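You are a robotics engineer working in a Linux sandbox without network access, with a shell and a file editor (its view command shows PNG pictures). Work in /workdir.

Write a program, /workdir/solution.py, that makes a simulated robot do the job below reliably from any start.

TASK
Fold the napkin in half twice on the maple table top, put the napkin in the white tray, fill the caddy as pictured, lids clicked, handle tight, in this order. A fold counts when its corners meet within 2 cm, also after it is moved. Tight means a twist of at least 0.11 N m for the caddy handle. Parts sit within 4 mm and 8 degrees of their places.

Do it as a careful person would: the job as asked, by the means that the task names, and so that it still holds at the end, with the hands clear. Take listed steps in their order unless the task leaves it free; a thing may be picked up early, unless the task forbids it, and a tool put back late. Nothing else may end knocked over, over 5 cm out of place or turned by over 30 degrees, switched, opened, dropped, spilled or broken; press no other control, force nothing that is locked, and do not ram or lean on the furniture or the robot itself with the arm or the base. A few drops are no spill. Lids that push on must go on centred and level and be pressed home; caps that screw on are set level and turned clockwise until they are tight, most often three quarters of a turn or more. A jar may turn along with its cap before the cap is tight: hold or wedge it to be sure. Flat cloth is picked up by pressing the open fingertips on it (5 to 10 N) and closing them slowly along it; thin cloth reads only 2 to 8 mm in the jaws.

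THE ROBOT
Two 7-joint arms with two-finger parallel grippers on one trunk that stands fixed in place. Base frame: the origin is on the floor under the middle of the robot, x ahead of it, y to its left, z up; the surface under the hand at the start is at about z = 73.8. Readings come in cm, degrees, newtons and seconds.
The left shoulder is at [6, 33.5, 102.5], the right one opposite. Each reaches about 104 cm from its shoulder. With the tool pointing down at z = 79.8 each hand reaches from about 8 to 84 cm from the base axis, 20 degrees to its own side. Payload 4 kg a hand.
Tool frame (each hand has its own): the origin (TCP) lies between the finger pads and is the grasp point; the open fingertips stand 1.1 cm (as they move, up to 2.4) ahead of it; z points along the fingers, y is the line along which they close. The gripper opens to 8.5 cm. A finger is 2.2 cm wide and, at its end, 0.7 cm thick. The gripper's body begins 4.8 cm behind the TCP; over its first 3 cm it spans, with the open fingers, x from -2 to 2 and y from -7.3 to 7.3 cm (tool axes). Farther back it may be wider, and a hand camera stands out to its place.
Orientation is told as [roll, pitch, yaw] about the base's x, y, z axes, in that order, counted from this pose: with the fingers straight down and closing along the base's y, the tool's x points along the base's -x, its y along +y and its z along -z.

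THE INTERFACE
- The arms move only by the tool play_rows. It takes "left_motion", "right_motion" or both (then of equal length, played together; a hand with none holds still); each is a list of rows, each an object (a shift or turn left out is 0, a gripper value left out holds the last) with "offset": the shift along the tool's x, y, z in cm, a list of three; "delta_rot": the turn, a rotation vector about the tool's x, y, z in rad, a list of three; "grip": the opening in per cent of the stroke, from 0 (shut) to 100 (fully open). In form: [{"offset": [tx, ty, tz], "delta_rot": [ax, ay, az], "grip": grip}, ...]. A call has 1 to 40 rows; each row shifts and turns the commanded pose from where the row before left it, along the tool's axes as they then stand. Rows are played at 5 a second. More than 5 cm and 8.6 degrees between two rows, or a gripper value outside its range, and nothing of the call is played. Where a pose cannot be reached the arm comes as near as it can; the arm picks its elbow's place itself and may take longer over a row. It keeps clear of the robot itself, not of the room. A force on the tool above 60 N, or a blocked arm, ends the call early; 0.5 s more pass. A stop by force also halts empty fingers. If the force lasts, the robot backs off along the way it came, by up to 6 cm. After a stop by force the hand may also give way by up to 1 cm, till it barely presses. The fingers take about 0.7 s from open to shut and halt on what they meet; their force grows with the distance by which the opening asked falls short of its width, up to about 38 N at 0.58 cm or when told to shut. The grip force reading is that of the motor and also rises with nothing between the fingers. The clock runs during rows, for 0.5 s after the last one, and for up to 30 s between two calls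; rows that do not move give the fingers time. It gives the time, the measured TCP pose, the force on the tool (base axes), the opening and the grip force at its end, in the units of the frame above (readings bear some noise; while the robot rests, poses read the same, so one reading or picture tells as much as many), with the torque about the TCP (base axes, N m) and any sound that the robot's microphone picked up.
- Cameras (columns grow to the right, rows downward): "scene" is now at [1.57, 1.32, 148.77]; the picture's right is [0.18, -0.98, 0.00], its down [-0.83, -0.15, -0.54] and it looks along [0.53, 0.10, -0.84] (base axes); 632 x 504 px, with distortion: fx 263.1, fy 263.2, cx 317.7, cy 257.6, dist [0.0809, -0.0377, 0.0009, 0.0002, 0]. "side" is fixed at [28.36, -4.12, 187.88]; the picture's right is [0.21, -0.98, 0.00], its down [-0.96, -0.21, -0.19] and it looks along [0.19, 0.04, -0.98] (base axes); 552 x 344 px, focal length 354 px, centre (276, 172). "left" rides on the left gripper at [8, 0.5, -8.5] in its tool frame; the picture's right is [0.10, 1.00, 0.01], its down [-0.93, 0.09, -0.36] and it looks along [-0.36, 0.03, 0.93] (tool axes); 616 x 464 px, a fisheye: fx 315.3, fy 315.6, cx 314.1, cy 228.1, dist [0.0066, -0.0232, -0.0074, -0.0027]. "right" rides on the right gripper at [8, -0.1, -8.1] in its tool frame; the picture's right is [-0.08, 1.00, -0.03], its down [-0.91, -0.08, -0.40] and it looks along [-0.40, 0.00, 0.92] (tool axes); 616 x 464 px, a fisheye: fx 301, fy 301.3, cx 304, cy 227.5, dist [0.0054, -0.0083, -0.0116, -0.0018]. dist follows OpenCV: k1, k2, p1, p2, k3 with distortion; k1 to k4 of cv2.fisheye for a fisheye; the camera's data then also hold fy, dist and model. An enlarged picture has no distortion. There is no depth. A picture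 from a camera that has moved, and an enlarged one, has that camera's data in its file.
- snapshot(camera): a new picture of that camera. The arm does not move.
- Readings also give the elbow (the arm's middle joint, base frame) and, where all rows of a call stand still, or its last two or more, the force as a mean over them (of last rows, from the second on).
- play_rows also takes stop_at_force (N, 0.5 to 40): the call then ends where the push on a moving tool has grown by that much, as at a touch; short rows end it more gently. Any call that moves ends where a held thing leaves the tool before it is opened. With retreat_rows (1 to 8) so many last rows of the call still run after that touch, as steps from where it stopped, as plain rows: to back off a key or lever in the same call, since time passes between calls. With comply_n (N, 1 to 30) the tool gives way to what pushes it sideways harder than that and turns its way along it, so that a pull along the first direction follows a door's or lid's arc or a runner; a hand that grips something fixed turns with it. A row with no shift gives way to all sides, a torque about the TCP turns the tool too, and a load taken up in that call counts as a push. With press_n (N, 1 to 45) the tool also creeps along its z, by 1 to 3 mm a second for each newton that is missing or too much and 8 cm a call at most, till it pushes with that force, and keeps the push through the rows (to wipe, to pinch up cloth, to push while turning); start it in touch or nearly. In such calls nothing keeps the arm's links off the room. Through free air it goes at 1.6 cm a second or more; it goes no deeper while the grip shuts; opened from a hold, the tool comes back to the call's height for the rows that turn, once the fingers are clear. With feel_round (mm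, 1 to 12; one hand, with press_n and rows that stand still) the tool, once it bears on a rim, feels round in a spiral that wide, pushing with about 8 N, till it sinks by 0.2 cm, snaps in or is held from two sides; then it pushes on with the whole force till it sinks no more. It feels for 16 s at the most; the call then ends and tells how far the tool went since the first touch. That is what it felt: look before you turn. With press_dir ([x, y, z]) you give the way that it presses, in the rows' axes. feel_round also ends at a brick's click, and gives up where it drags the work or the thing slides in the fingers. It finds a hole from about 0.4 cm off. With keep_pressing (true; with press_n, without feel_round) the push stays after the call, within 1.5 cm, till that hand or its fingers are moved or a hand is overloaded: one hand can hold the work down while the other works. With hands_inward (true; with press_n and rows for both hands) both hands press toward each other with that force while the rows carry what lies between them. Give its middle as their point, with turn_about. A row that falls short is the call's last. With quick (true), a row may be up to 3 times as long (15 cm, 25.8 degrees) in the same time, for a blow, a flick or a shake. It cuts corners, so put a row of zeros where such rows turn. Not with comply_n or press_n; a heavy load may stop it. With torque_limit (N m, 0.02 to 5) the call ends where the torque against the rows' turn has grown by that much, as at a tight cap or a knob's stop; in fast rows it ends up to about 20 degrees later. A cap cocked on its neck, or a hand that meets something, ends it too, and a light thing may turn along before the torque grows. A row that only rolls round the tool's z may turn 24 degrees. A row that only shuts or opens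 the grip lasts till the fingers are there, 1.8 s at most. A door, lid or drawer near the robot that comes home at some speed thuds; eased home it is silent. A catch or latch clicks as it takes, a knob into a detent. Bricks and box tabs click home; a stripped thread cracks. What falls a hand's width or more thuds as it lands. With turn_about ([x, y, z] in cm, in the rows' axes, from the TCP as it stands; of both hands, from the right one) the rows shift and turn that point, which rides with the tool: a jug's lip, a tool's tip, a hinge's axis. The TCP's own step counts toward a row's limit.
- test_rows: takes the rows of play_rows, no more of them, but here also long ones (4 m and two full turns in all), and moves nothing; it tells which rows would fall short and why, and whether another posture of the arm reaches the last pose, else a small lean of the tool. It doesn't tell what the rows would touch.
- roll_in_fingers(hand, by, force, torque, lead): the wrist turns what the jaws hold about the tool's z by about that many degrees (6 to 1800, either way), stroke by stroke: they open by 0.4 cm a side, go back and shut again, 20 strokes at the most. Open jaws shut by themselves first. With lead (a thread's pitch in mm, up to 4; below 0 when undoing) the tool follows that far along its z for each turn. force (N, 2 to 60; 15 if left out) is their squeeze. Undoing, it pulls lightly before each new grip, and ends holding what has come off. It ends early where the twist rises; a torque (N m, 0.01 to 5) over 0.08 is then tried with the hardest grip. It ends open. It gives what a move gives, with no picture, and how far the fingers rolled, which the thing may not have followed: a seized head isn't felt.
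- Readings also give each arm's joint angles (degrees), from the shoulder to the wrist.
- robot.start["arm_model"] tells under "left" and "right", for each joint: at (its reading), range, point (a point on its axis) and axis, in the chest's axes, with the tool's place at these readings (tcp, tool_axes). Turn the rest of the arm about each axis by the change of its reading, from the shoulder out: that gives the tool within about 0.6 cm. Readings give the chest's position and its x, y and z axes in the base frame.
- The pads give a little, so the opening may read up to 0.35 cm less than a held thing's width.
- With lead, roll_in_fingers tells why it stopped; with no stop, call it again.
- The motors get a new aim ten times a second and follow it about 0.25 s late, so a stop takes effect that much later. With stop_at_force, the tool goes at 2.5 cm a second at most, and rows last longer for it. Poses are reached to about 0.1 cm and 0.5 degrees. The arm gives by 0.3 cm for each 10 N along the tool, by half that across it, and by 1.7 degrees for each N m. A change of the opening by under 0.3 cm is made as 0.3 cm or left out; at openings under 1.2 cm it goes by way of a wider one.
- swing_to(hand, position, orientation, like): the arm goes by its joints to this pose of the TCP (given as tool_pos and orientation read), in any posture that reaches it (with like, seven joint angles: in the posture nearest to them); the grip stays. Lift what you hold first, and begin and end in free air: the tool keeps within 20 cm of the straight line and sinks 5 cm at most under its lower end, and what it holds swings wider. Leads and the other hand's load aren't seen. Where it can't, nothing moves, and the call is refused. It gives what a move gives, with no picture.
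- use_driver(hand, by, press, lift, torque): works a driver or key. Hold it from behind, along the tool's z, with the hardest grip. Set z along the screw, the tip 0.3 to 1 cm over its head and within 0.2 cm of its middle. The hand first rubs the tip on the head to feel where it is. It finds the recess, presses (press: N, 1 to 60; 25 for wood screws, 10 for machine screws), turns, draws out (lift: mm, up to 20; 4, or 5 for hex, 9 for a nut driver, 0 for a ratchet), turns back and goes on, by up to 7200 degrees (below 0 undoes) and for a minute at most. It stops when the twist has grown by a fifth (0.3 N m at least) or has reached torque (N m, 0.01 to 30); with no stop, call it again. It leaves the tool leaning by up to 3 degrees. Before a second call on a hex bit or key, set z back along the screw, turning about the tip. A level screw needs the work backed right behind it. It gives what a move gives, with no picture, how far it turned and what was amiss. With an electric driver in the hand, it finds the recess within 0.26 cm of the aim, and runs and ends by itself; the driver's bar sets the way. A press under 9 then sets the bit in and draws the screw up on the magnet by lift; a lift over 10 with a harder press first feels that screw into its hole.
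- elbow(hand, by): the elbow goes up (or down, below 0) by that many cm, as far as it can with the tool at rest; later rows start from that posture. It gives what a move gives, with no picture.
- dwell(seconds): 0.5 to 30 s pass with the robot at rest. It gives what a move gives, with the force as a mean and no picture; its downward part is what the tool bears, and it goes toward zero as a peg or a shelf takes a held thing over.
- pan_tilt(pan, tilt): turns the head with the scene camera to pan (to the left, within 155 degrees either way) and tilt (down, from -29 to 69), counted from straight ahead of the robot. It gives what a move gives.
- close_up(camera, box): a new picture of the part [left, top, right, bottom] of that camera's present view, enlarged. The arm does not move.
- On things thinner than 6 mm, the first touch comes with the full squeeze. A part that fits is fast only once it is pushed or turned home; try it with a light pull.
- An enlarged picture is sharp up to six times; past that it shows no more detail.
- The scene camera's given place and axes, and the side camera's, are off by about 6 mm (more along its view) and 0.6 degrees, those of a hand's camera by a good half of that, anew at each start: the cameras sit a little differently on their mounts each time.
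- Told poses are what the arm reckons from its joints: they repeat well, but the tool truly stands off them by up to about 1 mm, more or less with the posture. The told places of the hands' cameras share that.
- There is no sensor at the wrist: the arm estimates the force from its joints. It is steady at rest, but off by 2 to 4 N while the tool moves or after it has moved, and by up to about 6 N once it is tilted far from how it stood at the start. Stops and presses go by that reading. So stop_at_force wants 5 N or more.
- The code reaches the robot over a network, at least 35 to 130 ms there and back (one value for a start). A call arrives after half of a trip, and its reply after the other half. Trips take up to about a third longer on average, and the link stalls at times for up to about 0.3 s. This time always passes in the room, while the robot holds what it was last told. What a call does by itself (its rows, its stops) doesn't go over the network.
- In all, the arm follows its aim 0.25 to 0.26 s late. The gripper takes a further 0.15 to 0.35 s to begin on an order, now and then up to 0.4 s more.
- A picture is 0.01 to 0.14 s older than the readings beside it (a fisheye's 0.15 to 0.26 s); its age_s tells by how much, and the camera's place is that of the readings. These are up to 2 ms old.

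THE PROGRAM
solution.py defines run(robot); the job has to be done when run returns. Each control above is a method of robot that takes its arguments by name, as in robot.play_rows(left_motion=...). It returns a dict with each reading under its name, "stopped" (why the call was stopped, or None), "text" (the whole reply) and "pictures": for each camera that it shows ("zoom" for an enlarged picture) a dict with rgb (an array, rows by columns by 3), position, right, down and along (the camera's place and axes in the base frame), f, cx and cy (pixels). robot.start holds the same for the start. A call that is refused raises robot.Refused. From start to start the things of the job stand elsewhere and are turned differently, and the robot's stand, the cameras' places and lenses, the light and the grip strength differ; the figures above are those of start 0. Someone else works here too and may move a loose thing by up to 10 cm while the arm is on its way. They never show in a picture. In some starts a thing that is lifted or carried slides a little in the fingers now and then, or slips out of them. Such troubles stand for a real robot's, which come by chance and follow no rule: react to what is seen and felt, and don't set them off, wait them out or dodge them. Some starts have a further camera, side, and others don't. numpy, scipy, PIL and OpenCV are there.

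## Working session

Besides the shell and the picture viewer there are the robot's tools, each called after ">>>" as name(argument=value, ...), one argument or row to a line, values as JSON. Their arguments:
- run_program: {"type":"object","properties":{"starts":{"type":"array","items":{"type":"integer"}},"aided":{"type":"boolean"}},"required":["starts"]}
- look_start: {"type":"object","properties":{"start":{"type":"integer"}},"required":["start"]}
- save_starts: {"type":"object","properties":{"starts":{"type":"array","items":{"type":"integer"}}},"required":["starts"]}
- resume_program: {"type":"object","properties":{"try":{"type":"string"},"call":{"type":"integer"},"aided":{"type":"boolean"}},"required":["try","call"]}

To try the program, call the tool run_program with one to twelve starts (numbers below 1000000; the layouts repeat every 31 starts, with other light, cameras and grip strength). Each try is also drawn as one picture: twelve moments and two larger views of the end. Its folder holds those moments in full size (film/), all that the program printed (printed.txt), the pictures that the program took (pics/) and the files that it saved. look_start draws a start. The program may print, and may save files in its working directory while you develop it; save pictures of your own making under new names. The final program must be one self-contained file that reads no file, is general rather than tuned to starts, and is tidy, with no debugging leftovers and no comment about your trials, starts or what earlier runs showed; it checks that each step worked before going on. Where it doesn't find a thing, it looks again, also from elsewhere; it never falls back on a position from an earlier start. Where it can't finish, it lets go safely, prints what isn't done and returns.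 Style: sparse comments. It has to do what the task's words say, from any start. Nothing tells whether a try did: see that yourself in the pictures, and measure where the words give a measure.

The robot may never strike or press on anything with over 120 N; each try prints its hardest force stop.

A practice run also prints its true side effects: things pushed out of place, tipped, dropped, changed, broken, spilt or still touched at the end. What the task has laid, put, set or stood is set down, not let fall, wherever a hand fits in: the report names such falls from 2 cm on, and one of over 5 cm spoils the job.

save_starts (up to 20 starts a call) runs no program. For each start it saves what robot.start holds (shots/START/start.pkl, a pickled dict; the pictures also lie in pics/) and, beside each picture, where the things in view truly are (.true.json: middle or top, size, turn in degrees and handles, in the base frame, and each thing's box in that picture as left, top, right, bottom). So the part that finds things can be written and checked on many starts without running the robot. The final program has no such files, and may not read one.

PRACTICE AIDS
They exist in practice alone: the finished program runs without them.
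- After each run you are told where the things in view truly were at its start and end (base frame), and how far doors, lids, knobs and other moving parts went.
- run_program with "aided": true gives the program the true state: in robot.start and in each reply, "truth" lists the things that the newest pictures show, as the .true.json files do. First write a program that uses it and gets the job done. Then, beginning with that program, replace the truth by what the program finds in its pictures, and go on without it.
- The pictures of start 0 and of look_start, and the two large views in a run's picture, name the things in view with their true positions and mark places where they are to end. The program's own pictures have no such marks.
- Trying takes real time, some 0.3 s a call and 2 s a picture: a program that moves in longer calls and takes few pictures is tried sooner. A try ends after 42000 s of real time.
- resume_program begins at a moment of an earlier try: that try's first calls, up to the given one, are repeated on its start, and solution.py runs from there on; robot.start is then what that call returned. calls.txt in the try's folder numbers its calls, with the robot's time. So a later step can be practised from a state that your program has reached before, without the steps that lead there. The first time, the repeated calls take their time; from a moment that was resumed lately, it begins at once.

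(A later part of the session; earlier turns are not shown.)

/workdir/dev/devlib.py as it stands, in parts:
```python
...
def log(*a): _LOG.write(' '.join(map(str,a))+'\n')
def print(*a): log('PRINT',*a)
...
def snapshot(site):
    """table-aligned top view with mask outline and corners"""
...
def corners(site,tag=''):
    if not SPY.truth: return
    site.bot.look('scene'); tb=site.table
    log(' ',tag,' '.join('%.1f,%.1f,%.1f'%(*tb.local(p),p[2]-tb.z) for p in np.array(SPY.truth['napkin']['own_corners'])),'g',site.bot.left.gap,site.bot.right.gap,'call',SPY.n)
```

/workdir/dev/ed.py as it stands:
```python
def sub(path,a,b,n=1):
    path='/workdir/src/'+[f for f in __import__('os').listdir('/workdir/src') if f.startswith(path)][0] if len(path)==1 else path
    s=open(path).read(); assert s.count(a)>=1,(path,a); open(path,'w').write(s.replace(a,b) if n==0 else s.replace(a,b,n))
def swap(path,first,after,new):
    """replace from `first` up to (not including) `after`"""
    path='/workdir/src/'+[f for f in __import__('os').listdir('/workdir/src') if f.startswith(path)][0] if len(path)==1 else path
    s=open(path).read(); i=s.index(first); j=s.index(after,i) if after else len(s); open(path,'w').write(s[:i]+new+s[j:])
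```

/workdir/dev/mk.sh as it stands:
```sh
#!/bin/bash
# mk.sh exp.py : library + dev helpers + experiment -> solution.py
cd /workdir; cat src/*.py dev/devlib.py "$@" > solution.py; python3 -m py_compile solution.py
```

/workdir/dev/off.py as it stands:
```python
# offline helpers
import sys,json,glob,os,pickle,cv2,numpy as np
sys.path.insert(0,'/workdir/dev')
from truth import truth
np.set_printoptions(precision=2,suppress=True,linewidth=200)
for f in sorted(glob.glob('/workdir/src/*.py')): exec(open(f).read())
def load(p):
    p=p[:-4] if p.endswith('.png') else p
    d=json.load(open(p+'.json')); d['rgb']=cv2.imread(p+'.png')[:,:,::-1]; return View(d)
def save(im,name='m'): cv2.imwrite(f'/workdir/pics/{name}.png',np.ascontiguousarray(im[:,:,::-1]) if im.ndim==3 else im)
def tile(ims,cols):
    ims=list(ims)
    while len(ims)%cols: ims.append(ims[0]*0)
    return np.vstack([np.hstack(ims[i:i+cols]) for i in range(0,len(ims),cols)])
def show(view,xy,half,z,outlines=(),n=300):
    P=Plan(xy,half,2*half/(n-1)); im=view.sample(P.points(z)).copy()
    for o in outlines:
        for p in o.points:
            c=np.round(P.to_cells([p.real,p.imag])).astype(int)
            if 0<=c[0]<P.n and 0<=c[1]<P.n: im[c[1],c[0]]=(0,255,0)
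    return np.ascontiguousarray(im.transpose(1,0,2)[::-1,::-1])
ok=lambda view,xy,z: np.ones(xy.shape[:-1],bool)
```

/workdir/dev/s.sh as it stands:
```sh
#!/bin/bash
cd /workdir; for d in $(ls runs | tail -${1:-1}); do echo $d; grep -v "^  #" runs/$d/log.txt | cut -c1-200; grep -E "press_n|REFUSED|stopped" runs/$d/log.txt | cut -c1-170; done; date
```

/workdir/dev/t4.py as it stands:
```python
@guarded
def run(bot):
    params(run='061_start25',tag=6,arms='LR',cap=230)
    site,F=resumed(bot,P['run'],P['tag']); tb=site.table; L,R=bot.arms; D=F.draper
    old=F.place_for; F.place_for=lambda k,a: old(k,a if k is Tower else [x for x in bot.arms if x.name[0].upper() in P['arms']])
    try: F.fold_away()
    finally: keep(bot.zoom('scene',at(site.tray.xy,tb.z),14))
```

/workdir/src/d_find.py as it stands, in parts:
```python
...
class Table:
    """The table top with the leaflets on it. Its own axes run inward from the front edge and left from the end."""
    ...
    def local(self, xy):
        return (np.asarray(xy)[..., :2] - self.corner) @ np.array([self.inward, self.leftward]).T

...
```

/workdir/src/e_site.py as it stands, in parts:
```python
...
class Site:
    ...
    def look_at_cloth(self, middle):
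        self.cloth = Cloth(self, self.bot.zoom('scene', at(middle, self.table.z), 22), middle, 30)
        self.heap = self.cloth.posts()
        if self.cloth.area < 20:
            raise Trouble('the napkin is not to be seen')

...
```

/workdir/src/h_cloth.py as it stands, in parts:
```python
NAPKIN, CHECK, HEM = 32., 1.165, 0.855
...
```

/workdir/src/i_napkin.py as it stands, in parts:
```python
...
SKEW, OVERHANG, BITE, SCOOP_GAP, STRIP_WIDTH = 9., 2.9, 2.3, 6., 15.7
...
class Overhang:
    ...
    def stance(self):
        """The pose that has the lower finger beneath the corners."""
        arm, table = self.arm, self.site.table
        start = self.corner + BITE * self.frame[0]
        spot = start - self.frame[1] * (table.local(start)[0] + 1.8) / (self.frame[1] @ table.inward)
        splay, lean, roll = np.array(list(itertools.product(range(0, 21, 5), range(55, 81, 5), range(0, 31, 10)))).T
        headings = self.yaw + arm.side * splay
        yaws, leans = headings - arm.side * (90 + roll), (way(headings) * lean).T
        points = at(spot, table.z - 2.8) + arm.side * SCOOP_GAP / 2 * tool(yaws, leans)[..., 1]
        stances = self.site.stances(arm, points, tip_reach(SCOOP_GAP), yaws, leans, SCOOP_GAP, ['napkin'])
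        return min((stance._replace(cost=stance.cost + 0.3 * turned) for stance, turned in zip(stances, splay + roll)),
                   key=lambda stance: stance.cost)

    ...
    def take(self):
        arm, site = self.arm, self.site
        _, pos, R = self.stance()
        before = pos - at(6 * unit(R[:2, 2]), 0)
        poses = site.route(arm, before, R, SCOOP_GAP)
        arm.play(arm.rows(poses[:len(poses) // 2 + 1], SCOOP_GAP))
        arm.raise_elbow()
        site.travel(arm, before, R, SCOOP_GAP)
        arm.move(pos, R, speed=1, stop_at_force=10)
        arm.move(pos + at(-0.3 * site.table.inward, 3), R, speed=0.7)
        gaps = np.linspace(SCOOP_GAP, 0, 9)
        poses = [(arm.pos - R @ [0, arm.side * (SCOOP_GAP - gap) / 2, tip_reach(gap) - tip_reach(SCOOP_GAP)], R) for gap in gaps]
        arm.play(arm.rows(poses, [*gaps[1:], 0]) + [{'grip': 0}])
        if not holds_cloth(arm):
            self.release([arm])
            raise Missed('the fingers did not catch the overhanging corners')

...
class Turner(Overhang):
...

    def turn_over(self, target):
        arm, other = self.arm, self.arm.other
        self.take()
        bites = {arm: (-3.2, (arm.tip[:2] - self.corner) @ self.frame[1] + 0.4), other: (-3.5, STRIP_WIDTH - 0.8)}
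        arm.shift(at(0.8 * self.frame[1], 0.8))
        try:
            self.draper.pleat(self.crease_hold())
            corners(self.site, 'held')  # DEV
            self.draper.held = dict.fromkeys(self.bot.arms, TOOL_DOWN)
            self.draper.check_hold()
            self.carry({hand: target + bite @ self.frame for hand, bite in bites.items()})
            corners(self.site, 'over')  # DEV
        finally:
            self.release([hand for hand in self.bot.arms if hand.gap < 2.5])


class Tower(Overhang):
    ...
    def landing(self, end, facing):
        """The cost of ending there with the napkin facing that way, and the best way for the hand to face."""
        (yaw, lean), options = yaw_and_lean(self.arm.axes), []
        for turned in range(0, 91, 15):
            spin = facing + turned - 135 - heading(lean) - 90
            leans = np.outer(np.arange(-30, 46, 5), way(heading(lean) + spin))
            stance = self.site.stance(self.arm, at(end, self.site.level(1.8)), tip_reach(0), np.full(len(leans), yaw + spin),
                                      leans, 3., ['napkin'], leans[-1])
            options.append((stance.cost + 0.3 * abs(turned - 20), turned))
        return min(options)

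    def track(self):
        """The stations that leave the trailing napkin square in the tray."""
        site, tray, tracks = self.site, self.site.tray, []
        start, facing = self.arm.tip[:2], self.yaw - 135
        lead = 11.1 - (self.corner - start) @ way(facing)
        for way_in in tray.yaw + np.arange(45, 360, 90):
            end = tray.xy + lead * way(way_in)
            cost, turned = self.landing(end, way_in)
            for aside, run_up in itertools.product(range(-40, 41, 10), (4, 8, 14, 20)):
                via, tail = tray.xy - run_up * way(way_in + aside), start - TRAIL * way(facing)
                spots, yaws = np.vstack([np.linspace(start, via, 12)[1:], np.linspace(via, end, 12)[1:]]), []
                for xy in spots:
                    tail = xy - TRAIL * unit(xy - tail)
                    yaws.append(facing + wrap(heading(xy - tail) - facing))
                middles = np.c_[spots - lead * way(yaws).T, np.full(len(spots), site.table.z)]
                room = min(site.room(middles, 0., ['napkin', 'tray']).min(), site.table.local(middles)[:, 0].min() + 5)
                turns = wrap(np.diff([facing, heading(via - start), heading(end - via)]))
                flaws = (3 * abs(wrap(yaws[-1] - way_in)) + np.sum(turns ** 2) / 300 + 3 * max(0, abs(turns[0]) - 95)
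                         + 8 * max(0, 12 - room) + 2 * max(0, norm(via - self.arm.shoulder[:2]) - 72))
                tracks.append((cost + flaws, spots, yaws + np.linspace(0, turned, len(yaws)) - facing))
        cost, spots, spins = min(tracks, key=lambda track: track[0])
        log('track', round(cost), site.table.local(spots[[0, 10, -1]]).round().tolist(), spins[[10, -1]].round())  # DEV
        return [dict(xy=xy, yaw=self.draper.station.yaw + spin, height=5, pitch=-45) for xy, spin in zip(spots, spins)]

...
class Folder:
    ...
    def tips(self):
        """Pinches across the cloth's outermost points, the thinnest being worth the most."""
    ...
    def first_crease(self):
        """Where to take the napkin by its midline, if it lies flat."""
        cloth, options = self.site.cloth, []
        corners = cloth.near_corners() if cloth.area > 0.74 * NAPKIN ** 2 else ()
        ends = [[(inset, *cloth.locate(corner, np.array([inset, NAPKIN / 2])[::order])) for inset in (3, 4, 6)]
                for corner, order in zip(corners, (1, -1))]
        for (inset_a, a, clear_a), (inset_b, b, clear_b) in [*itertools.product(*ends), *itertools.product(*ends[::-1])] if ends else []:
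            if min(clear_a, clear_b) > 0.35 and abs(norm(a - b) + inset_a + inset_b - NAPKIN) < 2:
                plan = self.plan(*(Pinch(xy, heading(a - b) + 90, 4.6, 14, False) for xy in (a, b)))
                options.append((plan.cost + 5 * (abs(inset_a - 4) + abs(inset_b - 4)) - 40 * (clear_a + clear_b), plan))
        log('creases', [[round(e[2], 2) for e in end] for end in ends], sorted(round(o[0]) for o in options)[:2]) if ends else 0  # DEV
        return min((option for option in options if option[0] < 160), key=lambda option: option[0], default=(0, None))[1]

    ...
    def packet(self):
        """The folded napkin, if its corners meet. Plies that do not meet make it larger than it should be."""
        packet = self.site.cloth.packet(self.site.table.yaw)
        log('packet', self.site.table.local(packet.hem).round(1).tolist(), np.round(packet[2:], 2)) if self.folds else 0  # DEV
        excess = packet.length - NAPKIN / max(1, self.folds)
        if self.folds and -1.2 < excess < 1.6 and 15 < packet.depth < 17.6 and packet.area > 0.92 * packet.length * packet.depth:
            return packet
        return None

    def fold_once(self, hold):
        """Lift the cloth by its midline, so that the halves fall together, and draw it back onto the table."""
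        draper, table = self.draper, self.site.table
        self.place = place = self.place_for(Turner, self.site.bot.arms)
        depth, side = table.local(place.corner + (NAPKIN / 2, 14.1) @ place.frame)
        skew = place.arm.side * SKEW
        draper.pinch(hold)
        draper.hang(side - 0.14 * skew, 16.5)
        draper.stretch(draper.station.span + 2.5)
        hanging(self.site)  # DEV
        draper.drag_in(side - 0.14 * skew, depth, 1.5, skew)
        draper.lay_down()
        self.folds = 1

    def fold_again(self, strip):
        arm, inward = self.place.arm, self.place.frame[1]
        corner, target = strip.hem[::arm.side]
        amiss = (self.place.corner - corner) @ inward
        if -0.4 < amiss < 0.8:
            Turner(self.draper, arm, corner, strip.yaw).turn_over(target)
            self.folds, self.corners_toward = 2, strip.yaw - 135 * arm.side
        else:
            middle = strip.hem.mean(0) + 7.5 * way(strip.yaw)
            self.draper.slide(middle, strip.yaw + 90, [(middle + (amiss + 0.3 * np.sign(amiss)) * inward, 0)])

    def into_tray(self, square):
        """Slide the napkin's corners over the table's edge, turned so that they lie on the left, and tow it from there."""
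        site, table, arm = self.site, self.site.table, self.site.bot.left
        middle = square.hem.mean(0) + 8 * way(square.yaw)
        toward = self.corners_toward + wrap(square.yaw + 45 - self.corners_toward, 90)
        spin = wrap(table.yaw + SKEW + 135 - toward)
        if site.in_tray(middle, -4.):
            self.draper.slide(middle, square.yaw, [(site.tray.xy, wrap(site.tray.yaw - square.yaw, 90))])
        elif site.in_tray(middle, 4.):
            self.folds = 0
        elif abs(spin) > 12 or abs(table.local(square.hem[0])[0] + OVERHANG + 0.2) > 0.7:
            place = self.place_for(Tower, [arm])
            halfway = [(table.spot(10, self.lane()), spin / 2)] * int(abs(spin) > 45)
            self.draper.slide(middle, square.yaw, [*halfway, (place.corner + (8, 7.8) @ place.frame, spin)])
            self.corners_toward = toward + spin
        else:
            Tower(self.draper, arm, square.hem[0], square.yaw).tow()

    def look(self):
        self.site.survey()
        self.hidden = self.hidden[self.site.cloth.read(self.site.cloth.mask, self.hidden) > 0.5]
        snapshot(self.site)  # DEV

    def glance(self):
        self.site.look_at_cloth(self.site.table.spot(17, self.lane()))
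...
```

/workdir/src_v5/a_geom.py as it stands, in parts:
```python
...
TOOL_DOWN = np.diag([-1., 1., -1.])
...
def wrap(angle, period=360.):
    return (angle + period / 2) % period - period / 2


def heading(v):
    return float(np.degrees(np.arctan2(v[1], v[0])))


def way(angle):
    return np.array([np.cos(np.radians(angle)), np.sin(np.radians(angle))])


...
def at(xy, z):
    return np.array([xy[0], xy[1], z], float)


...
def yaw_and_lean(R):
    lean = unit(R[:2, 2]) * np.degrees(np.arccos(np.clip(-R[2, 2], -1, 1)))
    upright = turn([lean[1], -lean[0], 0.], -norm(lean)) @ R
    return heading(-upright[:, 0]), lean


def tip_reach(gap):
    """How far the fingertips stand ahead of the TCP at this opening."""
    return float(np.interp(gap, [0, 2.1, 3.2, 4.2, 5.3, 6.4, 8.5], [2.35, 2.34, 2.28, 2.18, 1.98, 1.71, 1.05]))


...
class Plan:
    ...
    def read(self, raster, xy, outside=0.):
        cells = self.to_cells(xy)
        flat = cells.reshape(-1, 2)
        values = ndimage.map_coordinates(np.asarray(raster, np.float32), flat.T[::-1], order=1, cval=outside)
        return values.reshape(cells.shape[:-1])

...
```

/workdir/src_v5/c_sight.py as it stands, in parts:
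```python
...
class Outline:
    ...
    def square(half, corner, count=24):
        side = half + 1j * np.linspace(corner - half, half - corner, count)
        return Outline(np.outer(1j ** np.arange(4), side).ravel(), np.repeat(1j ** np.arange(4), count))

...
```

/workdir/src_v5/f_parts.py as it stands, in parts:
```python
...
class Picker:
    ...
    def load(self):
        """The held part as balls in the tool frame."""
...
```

View /workdir/pics/m.png

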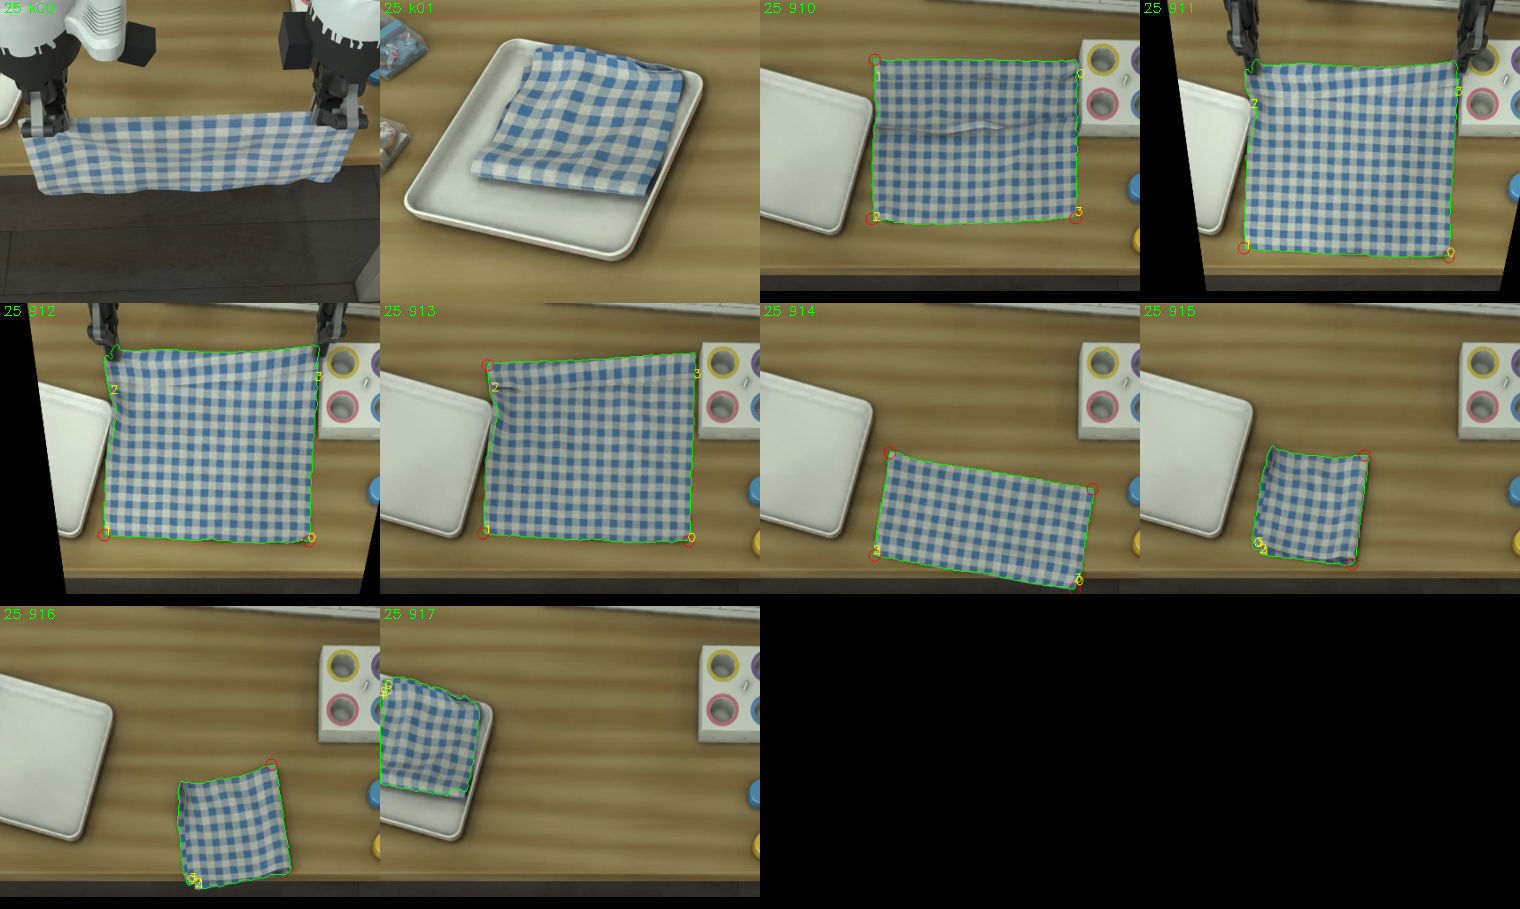

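```bash
cd /workdir && cat > dev/tips.py <<'EOF'
# tips.py run from to : fingertip places in table coordinates per call
import sys,re,glob,pickle,os
import numpy as np
src=''.join(open(f).read() for f in sorted(glob.glob('/workdir/src/[a-d]*.py'))); exec(src)
d=sys.argv[1]; d=sorted(os.listdir('/workdir/runs'))[-1] if d=='.' else d
st=pickle.load(open(sorted(glob.glob(f'/workdir/runs/{d}/state_*.pkl'))[-1],'rb')); tb=Table.__new__(Table); tb.__dict__.update(st['table'])
print('tray',tb.local(st['tray'][0]).round(1),round(wrap(st['tray'][1]-tb.yaw,90),1))
n=0
for l in open(f'/workdir/runs/{d}/log.txt'):
    if l.startswith('  #'): n=int(l.split()[0][1:])
    if not int(sys.argv[2])<=n<=int(sys.argv[3]): continue
    if not l.startswith('  #'): print(l.rstrip()[:170]); continue
    out=[]
    for h,p,o,F,g in re.findall(r'([LR]) (\[[^]]*\]) (\[[^]]*\]) F(\[[^]]*\]) g([-\d.]+)',l):
        R=Rotation.from_euler('xyz',eval(o),degrees=True).as_matrix()@TOOL_DOWN; tip=np.array(eval(p))+R[:,2]*tip_reach(float(g))
        y,ln=yaw_and_lean(R)
        out.append('%s %.1f,%.1f,%.1f yaw%d lean%d,%d g%s'%(h,*tb.local(tip),tip[2]-tb.z,wrap(y-tb.yaw),ln@tb.inward,ln@tb.leftward,g))
    if out: print(n,' '.join(out),'STOP' if 'stopped' in l else '')
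EOF
python3 dev/tips.py . 202 255
```

```text
tray [16.8 74.9] -15.7
NAP 14 call 202 0.51 -2.6,30.1,-1.3 2.1,61.8,0.1 2.3,62.1,0.1 -2.1,30.4,-2.2 near [1.1 0.4 0.4 1.1] spread 32.4
packet [[2.1, 62.4], [-3.5, 29.8]] [ 33.05  16.33 535.39]
203 R -5.3,15.1,11.8 yaw159 lean5,34 g6.01 
204 R -2.5,27.7,-0.3 yaw170 lean9,54 g6.01 
205 R -1.5,33.5,-0.4 yaw170 lean9,54 g6.01 
206 R -1.8,33.6,2.7 yaw170 lean9,54 g6.01 
207 R -2.1,31.8,0.2 yaw170 lean8,54 g0.24 
208 R -1.3,31.8,1.0 yaw170 lean8,54 g0.24 
209 L 10.7,29.9,9.0 yaw170 lean-4,1 g4.69 
210 L 11.5,29.0,6.1 yaw169 lean-4,0 g4.69 
211 L 11.5,29.0,0.5 yaw170 lean-4,0 g4.69 
212 L 11.9,30.9,0.2 yaw170 lean-4,0 g0.29 
  held -0.9,29.5,2.5 2.4,60.5,0.1 2.6,60.9,0.1 -1.7,30.0,2.3 g 0.29 0.24 call 213
arc 13 [[-25.0, -1.0], [-22.0, 30.0]]
214 L 16.2,56.9,1.0 yaw170 lean-5,-24 g0.33 R 3.1,59.0,1.4 yaw170 lean25,-26 g0.2 
  over 2.9,60.0,3.8 2.2,60.7,0.1 2.4,61.1,0.1 3.0,59.8,3.5 g 0.33 0.2 call 215
216 L 16.3,56.9,0.9 yaw170 lean-5,-23 g1.61 R 3.0,59.0,1.4 yaw170 lean25,-26 g1.47 
217 L 16.6,58.6,4.7 yaw170 lean-5,-23 g4.49 R 1.3,60.8,4.8 yaw170 lean25,-26 g4.49 
218 L 16.6,58.7,10.7 yaw170 lean-5,-23 g4.49 R 1.3,60.8,10.8 yaw170 lean25,-26 g4.49 
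219 L -6.2,101.9,30.4 yaw-143 lean0,0 g4.49 R -10.3,-7.0,31.0 yaw139 lean0,0 g4.49 
220 R -10.4,-7.1,30.8 yaw139 lean0,0 g4.49 
221 R -10.3,-7.2,31.9 yaw139 lean0,0 g4.49 
NAP 15 call 230 0.26 3.4,62.1,0.1 2.2,60.7,0.1 2.4,61.1,0.1 3.6,61.8,1.1 near [1.1 0.4 0.4 1.1] spread 2.0
packet [[2.4, 62.7], [0.4, 46.1]] [ 16.72  16.92 277.78]
packet [[2.4, 62.7], [0.4, 46.1]] [ 16.72  16.92 277.78]
places 46.15857838203317 [ 43.  47.  49.  49.  51.  67. 109. 122. 123. 124. 125. 124. 120.]
slide left 3
231 L 9.3,53.6,5.7 yaw83 lean0,0 g6.07 
232 L 9.3,53.4,0.9 yaw82 lean0,0 g6.07 
233 L 6.2,43.5,0.3 yaw98 lean0,0 g6.12 
234 L 6.1,43.5,6.0 yaw98 lean0,0 g6.05 
235 L -5.9,101.9,30.8 yaw-144 lean0,0 g6.07 
NAP 16 call 244 0.26 -1.9,50.4,-0.3 -2.6,48.8,-0.5 -2.5,49.2,-0.5 -1.6,50.1,1.0 near [1.3 0.4 0.4 1.4] spread 2.2
packet [[-3.2, 50.6], [-0.3, 33.9]] [ 17.03  16.77 277.83]
packet [[-3.2, 50.6], [-0.3, 33.9]] [ 17.03  16.77 277.83]
245 L -3.8,71.6,12.3 yaw-160 lean5,-33 g6.07 
246 L -3.8,71.7,12.3 yaw-160 lean5,-33 g6.07 
247 L -2.4,52.7,-0.2 yaw-169 lean9,-54 g6.07 
248 L -1.6,46.8,-0.3 yaw-170 lean9,-54 g6.07 
249 L -1.7,46.9,2.7 yaw-169 lean9,-54 g6.07 
250 L -2.0,48.6,0.4 yaw-170 lean9,-54 g0.29 
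  taken -1.5,50.8,1.8 -2.6,49.2,0.9 -2.4,49.5,1.0 -1.4,50.6,1.8 g 0.29 4.49 call 251
track 94 [[-1.0, 51.0], [9.0, 76.0], [25.0, 79.0]] [-45. -66.]
252 L -1.2,49.8,2.8 yaw-170 lean9,-54 g0.24 
253 L 20.7,78.4,5.0 yaw125 lean-26,-18 g0.24 
254 L 25.0,79.1,1.8 yaw123 lean-18,-12 g0.29 
255 L 25.0,79.1,1.8 yaw123 lean-18,-12 g1.56 
```

```bash
cd /workdir && python3 dev/tips.py 067_start25 149 190
```

```text
tray [16.8 74.9] -15.7
158 L -2.4,60.0,-0.7 yaw-169 lean10,-59 g6.07 
159 L -1.6,54.1,-0.8 yaw-170 lean9,-59 g6.07 
160 L -1.8,54.0,2.8 yaw-170 lean9,-59 g6.07 
161 L -2.1,55.5,0.1 yaw-170 lean10,-59 g0.2 
162 L -1.3,55.6,0.8 yaw-170 lean10,-59 g0.2 
163 R 11.9,58.2,8.7 yaw-170 lean0,0 g4.69 
164 R 11.7,58.4,6.0 yaw-170 lean0,0 g4.69 
165 R 11.8,58.4,0.5 yaw-169 lean0,0 g4.69 
166 R 12.3,56.4,0.2 yaw-169 lean0,0 g0.77 
  held 2.5,26.3,0.4 -2.2,57.3,1.9 -2.0,58.0,2.3 2.6,27.3,0.5 g 0.2 0.77 call 167
target [ 2.3 25.9]
arc 7 [[7.0, 12.0], [-21.0, -0.0]]
168 L 1.5,37.6,8.9 yaw-169 lean12,-4 g0.2 R 14.8,39.6,8.4 yaw-170 lean-4,20 g0.33 
  leg 2.6,26.3,0.4 0.4,37.7,11.0 0.6,37.7,11.6 2.6,27.2,0.5 g 0.2 0.33 call 169
target [ 2.4 25.8]
arc 14 [[-20.0, 33.0], [-25.0, 1.0]]
171 L 2.8,29.2,1.5 yaw-170 lean28,25 g0.2 R 16.0,31.9,1.4 yaw-170 lean-3,25 g0.33 
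  leg 3.3,25.9,0.6 1.7,28.2,3.2 2.1,28.2,3.6 3.1,26.8,0.6 g 0.2 0.33 call 172
173 L 2.7,29.0,1.5 yaw-170 lean28,25 g1.52 R 16.1,32.0,1.3 yaw-170 lean-3,25 g1.65 
174 L 0.7,27.3,4.9 yaw-170 lean28,24 g4.99 R 16.4,30.1,5.4 yaw-170 lean-3,25 g5.04 
175 L -6.5,101.9,30.7 yaw-143 lean0,0 g4.99 R -10.3,-7.3,30.6 yaw139 lean0,0 g5.04 
NAP 20 call 184 0.26 3.0,25.8,0.1 2.0,26.5,1.0 2.7,25.6,0.1 2.9,26.7,0.3 near [0.4 1.2 0.4 0.9] spread 1.5 box 17.4 16.5
185 L 8.8,57.4,14.8 yaw97 lean0,0 g4.99 
186 L 8.6,57.4,18.1 yaw98 lean0,0 g4.99 
187 L 13.5,42.1,32.0 yaw54 lean0,0 g4.99 
188 L 14.6,41.3,8.9 yaw54 lean0,0 g4.99 
189 L 14.7,41.1,6.0 yaw54 lean0,0 g4.99 
190 L 14.7,41.2,0.6 yaw54 lean0,0 g5.04 
```

```bash
cd /workdir && python3 dev/tips.py 075_start25 0 999 | tail -24; grep NAP runs/062_start25/log.txt
```

```text
197 L 6.9,45.2,5.9 yaw9 lean0,0 g6.4 
slid c0 [-2.3 50.5] rel [[-1.0, 0.8], [-0.4, -0.1], [-0.0, 0.9]] z [-0.2  0.8 -0.2  0.1] spread 1.6 g 6.4 call 198
199 L -5.9,102.1,30.7 yaw-144 lean0,0 g6.4 
NAP 30 call 200 0.26 -2.3,50.5,-0.2 -1.7,51.6,0.8 -2.5,50.9,-0.2 -1.4,50.7,0.1 near [0.4 1.2 0.4 1. ] spread 1.6 box 17.1 17.0
43.82064342909804 (-168.6825921086282, array([ 10.79, -53.93]))
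201 L -2.7,55.1,-0.9 yaw-170 lean8,-54 g6.01 
202 L -2.6,55.1,-0.9 yaw-170 lean8,-54 g6.01 
203 L -2.5,54.1,-0.9 yaw-171 lean8,-54 g6.01 
204 L -1.6,48.2,-1.0 yaw-171 lean8,-54 g6.01 
205 L -1.7,48.2,2.6 yaw-170 lean8,-54 g6.01 
206 L -2.0,49.7,0.5 yaw-171 lean8,-54 g0.35 
shut c0 [-2.1 50.8] rel [[-0.8, 0.9], [-0.5, -0.3], [0.1, 0.9]] z [1.2 2.  1.5 1.1] spread 1.46 g 0.35 call 207
[([-0.0, 51.0], 89), ([5.0, 56.0], 58), ([10.0, 61.0], 34), ([15.0, 65.0], 17), ([17.0, 70.0], 17), ([18.0, 75.0], 22), ([18.0, 80.0], 26), ([18.0, 85.0], 28)]
209 L -2.0,49.8,2.6 yaw-171 lean8,-52 g0.29 
210 L 17.1,66.9,5.0 yaw102 lean-31,-7 g0.29 
212 L 17.9,81.8,5.0 yaw116 lean-30,-15 g0.29 
213 L 18.2,85.0,3.2 yaw117 lean-29,-15 g0.29 
in c0 [19.  85.2] rel [[-0.5, 0.8], [-0.2, -0.5], [0.1, 0.8]] z [4.3 5.3 4.7 4.2] spread 1.41 g 0.29 call 215
216 L 18.2,85.0,3.3 yaw117 lean-29,-15 g1.61 
217 L 20.2,86.1,6.7 yaw117 lean-29,-15 g4.05 
218 L 20.1,86.0,9.7 yaw117 lean-29,-15 g4.05 
219 L -6.3,102.0,30.3 yaw-143 lean0,0 g4.05 
end c0 [19.5 85.5] rel [[-0.6, 1.1], [-0.3, -0.3], [-0.1, 0.6]] z [3.1 3.8 3.7 2.7] spread 1.44 g 4.05 call 220
mid [1.58 1.19]
NAP 10 call 147 0.51 2.4,25.7,0.4 -2.0,57.2,-2.4 -2.6,57.6,-1.3 2.4,26.6,0.5 near [0.9 1.3 1.3 0.9] spread 32.4 box 33.1 16.7
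```

```bash
cd /workdir && cat dev/states.py; grep -H "NAP.*near" runs/0[5-7]*/log.txt | cut -c1-190 | sed 's/runs.//; s/.log.txt//'
```

```text
# offline: all panoramas of a run as Site objects
exec(open('/workdir/dev/off.py').read())
import re
log=print
class _R: pass
def sites(run,pick=None):
    d=f'/workdir/runs/{run}'; k=int(re.search(r'start(\d+)',run).group(1))
    st=pickle.load(open(sorted(glob.glob(d+'/state_*.pkl'))[0],'rb'))
    fs=sorted(f[:-5] for f in glob.glob(d+'/pics/[0-8]*.json'))
    idx=[i for i,f in enumerate(fs) if f.endswith('scene') and len(fs[i+1:i+9])==8 and all(g.endswith('zoom') for g in fs[i+1:i+9])]
    for j,i in enumerate(idx):
        if pick is not None and j not in pick and j-len(idx) not in pick: continue
        _R.start=pickle.load(open(f'/workdir/dev/starts/{k}.pkl','rb')); b=Bot(_R); site=Site(b)
        b.errors,b.whites,b.wood=st['errors'],st['whites'],st['wood']; site.table=Table.__new__(Table); site.table.__dict__.update(st['table']); site.arm=getattr(b,st['arm'])
        site.caddy,site.tray=Sighting(*st['caddy']),Sighting(*st['tray'])
        b.views['scene']=load(fs[i]); vs=[b.corrected('scene',load(f)) for f in fs[i:i+9]]
        site.scene=stitch(vs[0],vs[1:]); site.take_stock(); yield j,site
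def topview(site,k=0.14,s=(42,-4),t=(80,20)):
    tb=site.table; S,Tt=np.meshgrid(np.arange(*s,-k),np.arange(*t,-k),indexing='ij')
    xy=tb.corner+S[...,None]*tb.inward+Tt[...,None]*tb.leftward
    im=site.scene.sample(np.dstack([xy,np.full(S.shape,tb.z+.2)])).copy()
    return im,(lambda p:tuple(int(round(v)) for v in ((np.array([s[0],t[0]])-tb.local(p))/k)[::-1])),xy
059_start1:NAP 0 call 23 21.2,58.1,1.3 21.9,48.2,0.0 34.7,33.7,0.0 22.1,49.4,4.5 open 0.24 near [ 9.3  4.7 19.3  4.7] spread 27.9 box 26.7 13.6
059_start1:NAP 1 call 81 35.3,59.1,0.9 28.9,53.3,0.2 31.1,26.8,1.6 28.7,38.3,0.1 open 0.21 near [ 8.7  8.7 11.9 11.9] spread 32.7 box 33.1 11.2
059_start1:NAP 2 call 106 28.9,55.9,0.0 25.9,49.2,0.0 29.2,30.5,0.0 30.7,32.1,1.3 open 0.26 near [7.3 7.3 2.6 2.6] spread 25.4 box 32.0 14.2
059_start1:NAP 3 call 125 30.6,56.8,0.2 25.3,49.6,0.0 29.2,30.1,0.0 30.5,32.0,1.3 open 0.26 near [8.9 8.9 2.7 2.7] spread 26.7 box 32.4 14.2
059_start1:NAP 4 call 144 29.2,56.5,0.7 24.7,48.9,0.0 29.2,30.1,0.0 30.5,32.0,1.3 open 0.26 near [8.9 8.9 2.7 2.7] spread 26.5 box 32.5 14.3
059_start1:NAP 5 call 163 30.1,57.0,0.0 24.7,49.3,0.0 29.3,29.9,0.0 30.4,31.9,1.1 open 0.25 near [9.4 9.4 2.6 2.6] spread 27.1 box 32.7 14.2
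059_start1:NAP 6 call 182 29.1,56.7,0.3 24.0,48.7,0.0 29.3,29.9,0.0 30.4,31.9,1.1 open 0.25 near [9.5 9.5 2.6 2.6] spread 26.8 box 32.9 14.4
059_start2:NAP 0 call 23 10.7,51.6,-0.0 17.8,47.3,-0.0 34.5,46.0,-0.0 16.6,47.0,5.6 open 0.21 near [ 8.3  5.7 16.8  5.7] spread 24.5 box 29.2 12.3
059_start2:NAP 1 call 60 31.3,66.7,0.4 20.6,55.9,1.1 38.1,32.9,-0.0 20.3,48.2,-0.0 open 0.36 near [15.3  7.8 23.5  7.8] spread 34.5 box 37.3 19.6
059_start2:NAP 2 call 86 12.2,54.2,0.1 30.0,65.1,1.0 18.3,38.0,0.1 26.8,47.3,0.5 open 0.43 near [16.2 18.  12.6 12.6] spread 29.5 box 33.3 25.3
059_start2:NAP 3 call 112 24.0,69.9,0.4 28.6,61.3,0.1 22.7,36.4,0.2 12.3,40.9,-0.0 open 0.53 near [ 9.8  9.8 11.3 11.3] spread 33.5 box 31.8 23.5
059_start2:NAP 4 call 131 20.1,67.5,1.1 28.6,61.3,0.1 21.3,37.1,0.2 11.2,43.1,-0.0 open 0.51 near [10.6 10.6 11.7 11.7] spread 30.5 box 32.4 23.0
059_start2:NAP 5 call 158 8.1,53.5,0.4 7.5,49.7,-0.0 29.6,45.7,1.0 32.7,55.7,1.8 open 0.47 near [ 3.8  3.8 10.5 10.5] spread 26.0 box 29.3 19.2
059_start2:NAP 6 call 193 30.0,57.9,-0.0 23.7,51.4,1.0 24.7,33.0,-0.0 37.1,36.6,1.2 open 0.31 near [ 9.2  9.2 13.  13. ] spread 25.5 box 28.6 16.1
059_start25:NAP 0 call 23 19.9,57.3,2.2 23.0,48.5,0.1 39.4,38.4,0.1 24.9,47.3,0.3 open 0.24 near [ 9.6  2.2 17.1  2.2] spread 27.3 box 25.5 16.9
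059_start25:NAP 1 call 81 30.1,65.4,0.4 26.1,61.5,0.6 29.1,29.7,0.5 20.3,45.4,0.2 open 0.39 near [ 5.6  5.6 18.  17.1] spread 35.7 box 37.2 19.3
059_start25:NAP 2 call 106 31.3,78.2,4.4 16.3,59.3,0.4 29.7,37.8,0.9 15.2,56.3,0.2 open 0.38 near [24.5  3.1 23.5  3.1] spread 40.6 box 42.2 20.6
059_start25:NAP 3 call 131 13.9,59.9,0.3 21.4,29.7,0.9 29.3,35.1,0.9 33.5,58.9,0.6 open 0.63 near [19.7  9.6  9.6 19.7] spread 31.6 box 30.6 26.7
059_start25:NAP 4 call 155 32.5,59.7,0.6 31.9,34.5,0.8 9.2,37.0,0.1 10.0,59.7,0.1 open 0.69 near [22.5 22.8 22.7 22.5] spread 33.4 box 29.2 27.7
059_start25:NAP 5 call 174 32.0,59.7,0.6 31.5,34.5,0.8 9.6,39.8,0.3 9.9,57.4,0.1 open 0.63 near [22.2 22.5 17.6 17.6] spread 31.5 box 29.0 26.6
059_start25:NAP 6 call 198 32.6,58.9,1.6 12.1,58.7,0.1 9.4,29.6,0.4 32.5,31.1,0.1 open 0.71 near [20.6 20.6 23.1 23.1] spread 37.4 box 30.4 29.1
059_start7:NAP 0 call 23 15.1,56.4,1.9 15.8,50.8,-0.0 34.0,38.5,-0.0 20.5,48.2,1.7 open 0.23 near [ 5.9  5.6 16.7  5.6] spread 26.1 box 25.9 14.1
059_start7:NAP 1 call 80 32.6,63.6,3.9 30.7,58.5,0.7 23.7,34.0,0.4 26.3,43.2,0.2 open 0.29 near [6.3 6.3 9.6 9.6] spread 31.2 box 33.3 13.9
059_start7:NAP 2 call 99 39.1,64.7,3.1 32.6,60.1,0.9 24.3,33.4,-0.0 26.3,42.7,0.2 open 0.3 near [8.2 8.2 9.6 9.6] spread 34.8 box 36.3 13.6
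059_start7:NAP 3 call 124 34.5,68.3,1.8 17.6,60.0,0.5 27.1,30.1,0.9 21.6,41.9,-0.0 open 0.37 near [18.9 18.4 13.  13. ] spread 38.9 box 37.0 18.2
059_start7:NAP 4 call 157 10.6,60.7,0.5 31.8,53.3,0.6 30.4,31.1,0.2 11.6,28.9,-0.0 open 0.8 near [22.5 22.2 18.9 18.9] spread 35.6 box 32.4 28.3
059_start7:NAP 5 call 187 5.5,61.2,1.3 5.3,61.9,1.1 1.2,30.6,-0.0 4.6,29.5,0.2 open 0.51 near [0.8 0.8 3.6 3.6] spread 32.5 box 33.3 18.3
059_start7:NAP 6 call 217 6.4,37.9,1.1 4.8,38.9,1.0 5.0,37.8,-0.0 6.3,40.3,-0.0 open 0.26 near [1.8 1.5 1.5 2.3] spread 2.8 box 17.7 17.2
059_start7:NAP 7 call 237 28.7,64.1,1.2 26.9,63.8,0.8 27.9,63.2,0.4 27.5,64.6,0.4 open 0.23 near [1.4 1.1 1.2 1.1] spread 1.9 box 17.3 14.8
060_start1:NAP 17 call 239 0.52 4.8,56.2,0.7 4.6,56.2,0.6 4.1,24.2,0.2 4.2,24.5,0.2 near [0.2 0.2 0.4 0.4] spread 32.0 box 32.7 16.7
060_start1:NAP 18 call 271 0.28 5.5,31.1,0.6 5.7,31.3,0.4 5.8,34.3,0.1 5.9,34.8,0.0 near [0.3 0.3 0.5 0.5] spread 3.7 box 19.7 17.7
060_start1:NAP 19 call 293 0.25 23.8,60.6,1.2 24.0,60.6,1.3 22.0,61.0,0.5 22.1,61.0,0.4 near [0.3 0.3 0.1 0.1] spread 2.3 box 16.4 15.8
060_start2:NAP 12 call 167 0.18 30.0,45.2,0.8 24.5,43.8,1.1 22.1,42.2,0.0 29.6,49.9,2.4 near [5.  3.1 3.1 5. ] spread 11.0 box 19.6 14.8
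060_start25:NAP 13 call 196 0.5 5.6,63.3,0.3 4.2,61.9,0.5 4.9,29.9,0.1 3.9,31.3,0.7 near [2.1 2.1 1.8 1.8] spread 33.4 box 33.6 17.2
060_start25:NAP 14 call 230 0.3 5.3,40.3,0.4 3.9,42.6,1.1 0.9,43.2,0.1 7.6,36.0,0.1 near [2.8 2.8 3.2 4.9] spread 9.8 box 21.3 19.6
060_start25:NAP 15 call 251 0.29 22.7,68.9,0.9 20.7,67.1,1.6 20.1,63.7,0.5 26.0,68.1,2.1 near [2.8 2.8 3.6 3.7] spread 7.6 box 19.9 19.3
061_start2:NAP 5 call 112 0.52 4.2,61.6,0.5 4.6,60.4,0.7 4.5,29.0,0.5 4.5,29.4,0.0 near [1.2 1.2 0.6 0.6] spread 32.5 box 33.1 17.0
061_start2:NAP 6 call 147 0.26 3.9,39.0,0.4 6.1,38.2,1.1 6.6,37.2,0.0 6.9,37.7,0.6 near [2.4 1.1 0.8 0.8] spread 3.3 box 18.7 16.8
061_start2:NAP 7 call 168 0.26 28.6,64.0,1.2 30.5,65.4,1.4 31.9,61.9,0.4 31.8,63.0,1.4 near [2.3 2.3 1.4 1.4] spread 4.0 box 18.7 17.3
061_start25:NAP 7 call 137 0.52 4.7,30.2,0.4 4.2,62.2,0.1 4.2,62.5,0.1 4.9,31.1,0.5 near [0.9 0.3 0.3 0.9] spread 32.4 box 33.1 16.7
061_start25:NAP 8 call 172 0.27 3.6,42.9,0.1 5.9,39.5,0.1 5.8,39.1,0.1 5.7,40.2,0.1 near [3.4 0.4 0.4 0.7] spread 4.4 box 18.7 17.1
061_start25:NAP 9 call 193 0.25 21.4,64.9,0.5 23.3,68.1,0.6 23.3,68.4,0.7 23.6,66.4,0.5 near [2.6 0.3 0.3 1.7] spread 4.0 box 18.2 15.5
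061_start7:NAP 7 call 141 0.51 4.4,28.6,-0.0 4.1,60.2,-0.0 5.3,61.9,-0.0 4.4,29.3,0.1 near [0.7 2.1 2.1 0.7] spread 33.2 box 33.3 16.7
061_start7:NAP 8 call 176 0.28 3.5,39.6,-0.0 6.4,37.0,-0.0 5.6,37.3,-0.0 6.0,38.1,-0.0 near [3.  0.9 0.9 0.9] spread 4.0 box 19.0 17.5
061_start7:NAP 9 call 197 0.26 26.7,63.9,1.7 30.3,63.9,0.5 30.3,64.4,0.7 29.0,63.1,0.5 near [2.7 0.5 0.5 1.5] spread 3.8 box 17.4 15.5
062_start25:NAP 10 call 147 0.51 2.4,25.7,0.4 -2.0,57.2,-2.4 -2.6,57.6,-1.3 2.4,26.6,0.5 near [0.9 1.3 1.3 0.9] spread 32.4 box 33.1 16.7
063_start25:NAP 20 call 200 0.24 3.0,26.3,0.1 2.1,29.7,2.7 3.3,27.3,3.1 3.0,27.3,0.2 near [1.  2.8 2.8 1. ] spread 4.4 box 17.6 15.1
064_start25:NAP 20 call 193 0.27 2.5,25.6,0.1 1.8,24.5,1.2 1.8,23.4,0.1 2.7,26.2,0.2 near [0.6 1.6 1.6 0.6] spread 2.9 box 17.6 17.1
065_start25:NAP 20 call 186 0.26 2.5,26.2,0.1 2.6,25.7,1.3 3.6,24.2,0.2 2.5,27.2,0.2 near [1.  1.3 2.1 1. ] spread 3.2 box 17.7 17.3
066_start25:NAP 20 call 186 0.27 3.3,24.2,0.1 2.1,27.0,1.3 2.5,26.1,0.3 3.3,25.2,0.2 near [0.9 1.4 1.2 0.9] spread 3.3 box 17.6 17.0
067_start25:NAP 20 call 184 0.26 3.0,25.8,0.1 2.0,26.5,1.0 2.7,25.6,0.1 2.9,26.7,0.3 near [0.4 1.2 0.4 0.9] spread 1.5 box 17.4 16.5
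068_start25:NAP 30 call 227 0.27 23.5,62.4,1.1 21.3,65.0,1.2 24.1,64.1,0.8 22.8,62.7,1.0 near [0.8 2.7 1.9 0.8] spread 3.4 box 17.2 17.0
074_start25:NAP 30 call 200 0.27 0.3,33.4,0.1 -0.8,34.2,1.0 -0.1,33.2,0.1 0.2,34.4,0.2 near [0.4 1.2 0.4 1. ] spread 1.6 box 17.0 16.8
075_start25:NAP 30 call 200 0.26 -2.3,50.5,-0.2 -1.7,51.6,0.8 -2.5,50.9,-0.2 -1.4,50.7,0.1 near [0.4 1.2 0.4 1. ] spread 1.6 box 17.1 17.0
077_start25:NAP 14 call 202 0.51 -2.6,30.1,-1.3 2.1,61.8,0.1 2.3,62.1,0.1 -2.1,30.4,-2.2 near [1.1 0.4 0.4 1.1] spread 32.4
077_start25:NAP 15 call 230 0.26 3.4,62.1,0.1 2.2,60.7,0.1 2.4,61.1,0.1 3.6,61.8,1.1 near [1.1 0.4 0.4 1.1] spread 2.0
077_start25:NAP 16 call 244 0.26 -1.9,50.4,-0.3 -2.6,48.8,-0.5 -2.5,49.2,-0.5 -1.6,50.1,1.0 near [1.3 0.4 0.4 1.4] spread 2.2
077_start25:NAP 17 call 267 0.25 28.9,79.2,1.5 27.3,80.3,0.5 27.7,80.2,0.5 28.1,79.2,1.9 near [0.9 0.4 0.4 0.9] spread 2.2
```

```bash
cd /workdir && cat > /tmp/e.py <<'EOF'
exec(open('dev/ed.py').read())
sub('i',"for inset in (3, 4, 6)]","for inset in (2.7, 4.45, 6.2)]")
sub('i',"5 * (abs(inset_a - 4) + abs(inset_b - 4))","5 * (abs(inset_a - 4.2) + abs(inset_b - 4.2))")
sub('i',"(NAPKIN / 2, 14.1)","(NAPKIN / 2, 14.6)")
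sub('i',"if -0.4 < amiss < 0.8:","if -0.3 < amiss < 0.45:")
sub('i',"(amiss + 0.3 * np.sign(amiss)) * inward","(amiss + 0.15 * np.sign(amiss)) * inward")
sub('i',"points = at(spot, table.z - 2.8)","points = at(spot, table.z - 3.1)")
sub('i',"at(-0.3 * site.table.inward, 3)","at(-0.3 * site.table.inward, 3.3)")
sub('i','''    def turn_over(self, target):
        arm, other = self.arm, self.arm.other
''','''    def drawn(self, target):
        """Where the far corner has got to while this end was taken up."""
        before = (self.site.cloth.spots @ self.frame[0]).max()
        self.site.look_at_cloth(self.corner + (NAPKIN / 2, 8) @ self.frame)
        pull = before - (self.site.cloth.spots @ self.frame[0]).max()
        log('pull %.1f' % pull); snapshot(self.site)  # DEV
        return target - self.frame[0] * (pull if -1 < pull < 2.5 else 0.8)

    def turn_over(self, target):
        arm, other = self.arm, self.arm.other
''')
sub('i',"            corners(self.site, 'held')  # DEV\n","            target = self.drawn(target)\n")
sub('i','''        start, facing = self.arm.tip[:2], self.yaw - 135
        lead = 11.1 - (self.corner - start) @ way(facing)
        for way_in in tray.yaw + np.arange(45, 360, 90):''','''        start, facing, lead = self.arm.tip[:2], self.yaw - 131, 8.
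        for way_in in tray.yaw + np.arange(49, 360, 90):''')
sub('i',"spin = facing + turned - 135 - heading(lean) - 90","spin = facing + turned + 131 - heading(lean)")
sub('i',"abs(table.local(square.hem[0])[0] + OVERHANG + 0.2) > 0.7","abs(table.local(square.hem[0])[0] + OVERHANG + 0.1) > 0.5")
sub('i',"(place.corner + (8, 7.8) @ place.frame, spin)","(place.corner + (8, 8) @ place.frame, spin)")
sub('i',"[[round(e[2], 2) for e in end] for end in ends]","np.array([[e[2] for e in end] for end in ends]).ravel()")
sub('i',"        log('packet', self.site.table.local(packet.hem).round(1).tolist(), np.round(packet[2:], 2)) if self.folds else 0  # DEV\n","")
sub('i',"> 0.5]\n        snapshot(self.site)  # DEV\n","> 0.5]\n        snapshot(self.site); p = self.site.cloth.packet(self.site.table.yaw)  # DEV\n        log('packet', self.site.table.local(p.hem).round(1).tolist(), np.round(p[2:], 2)) if self.folds else 0  # DEV\n")
open('dev/s.sh','w').write('''#!/bin/bash
cd /workdir; for d in $(ls runs | tail -${1:-1}); do echo $d; grep -v -E "^  #|^  File|^    |^Traceback|^places|^creases|^stretched|^$" runs/$d/log.txt | cut -c1-170; grep -E "REFUSED|stopped" runs/$d/log.txt | grep -v stop_at_force | sed -E 's/play_rows.*(stopped)/\\1/' | cut -c1-110; grep "^  #" runs/$d/log.txt | grep -o " t[0-9.]* " | grep -v "t " | tail -1; done; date
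''')
EOF
python3 /tmp/e.py && sed -i 's/cap=230/cap=300/' dev/t4.py && dev/mk.sh dev/t4.py && echo '[{"arms":"LR"}]' > dev/queue.json
```

```text
(no output)
```

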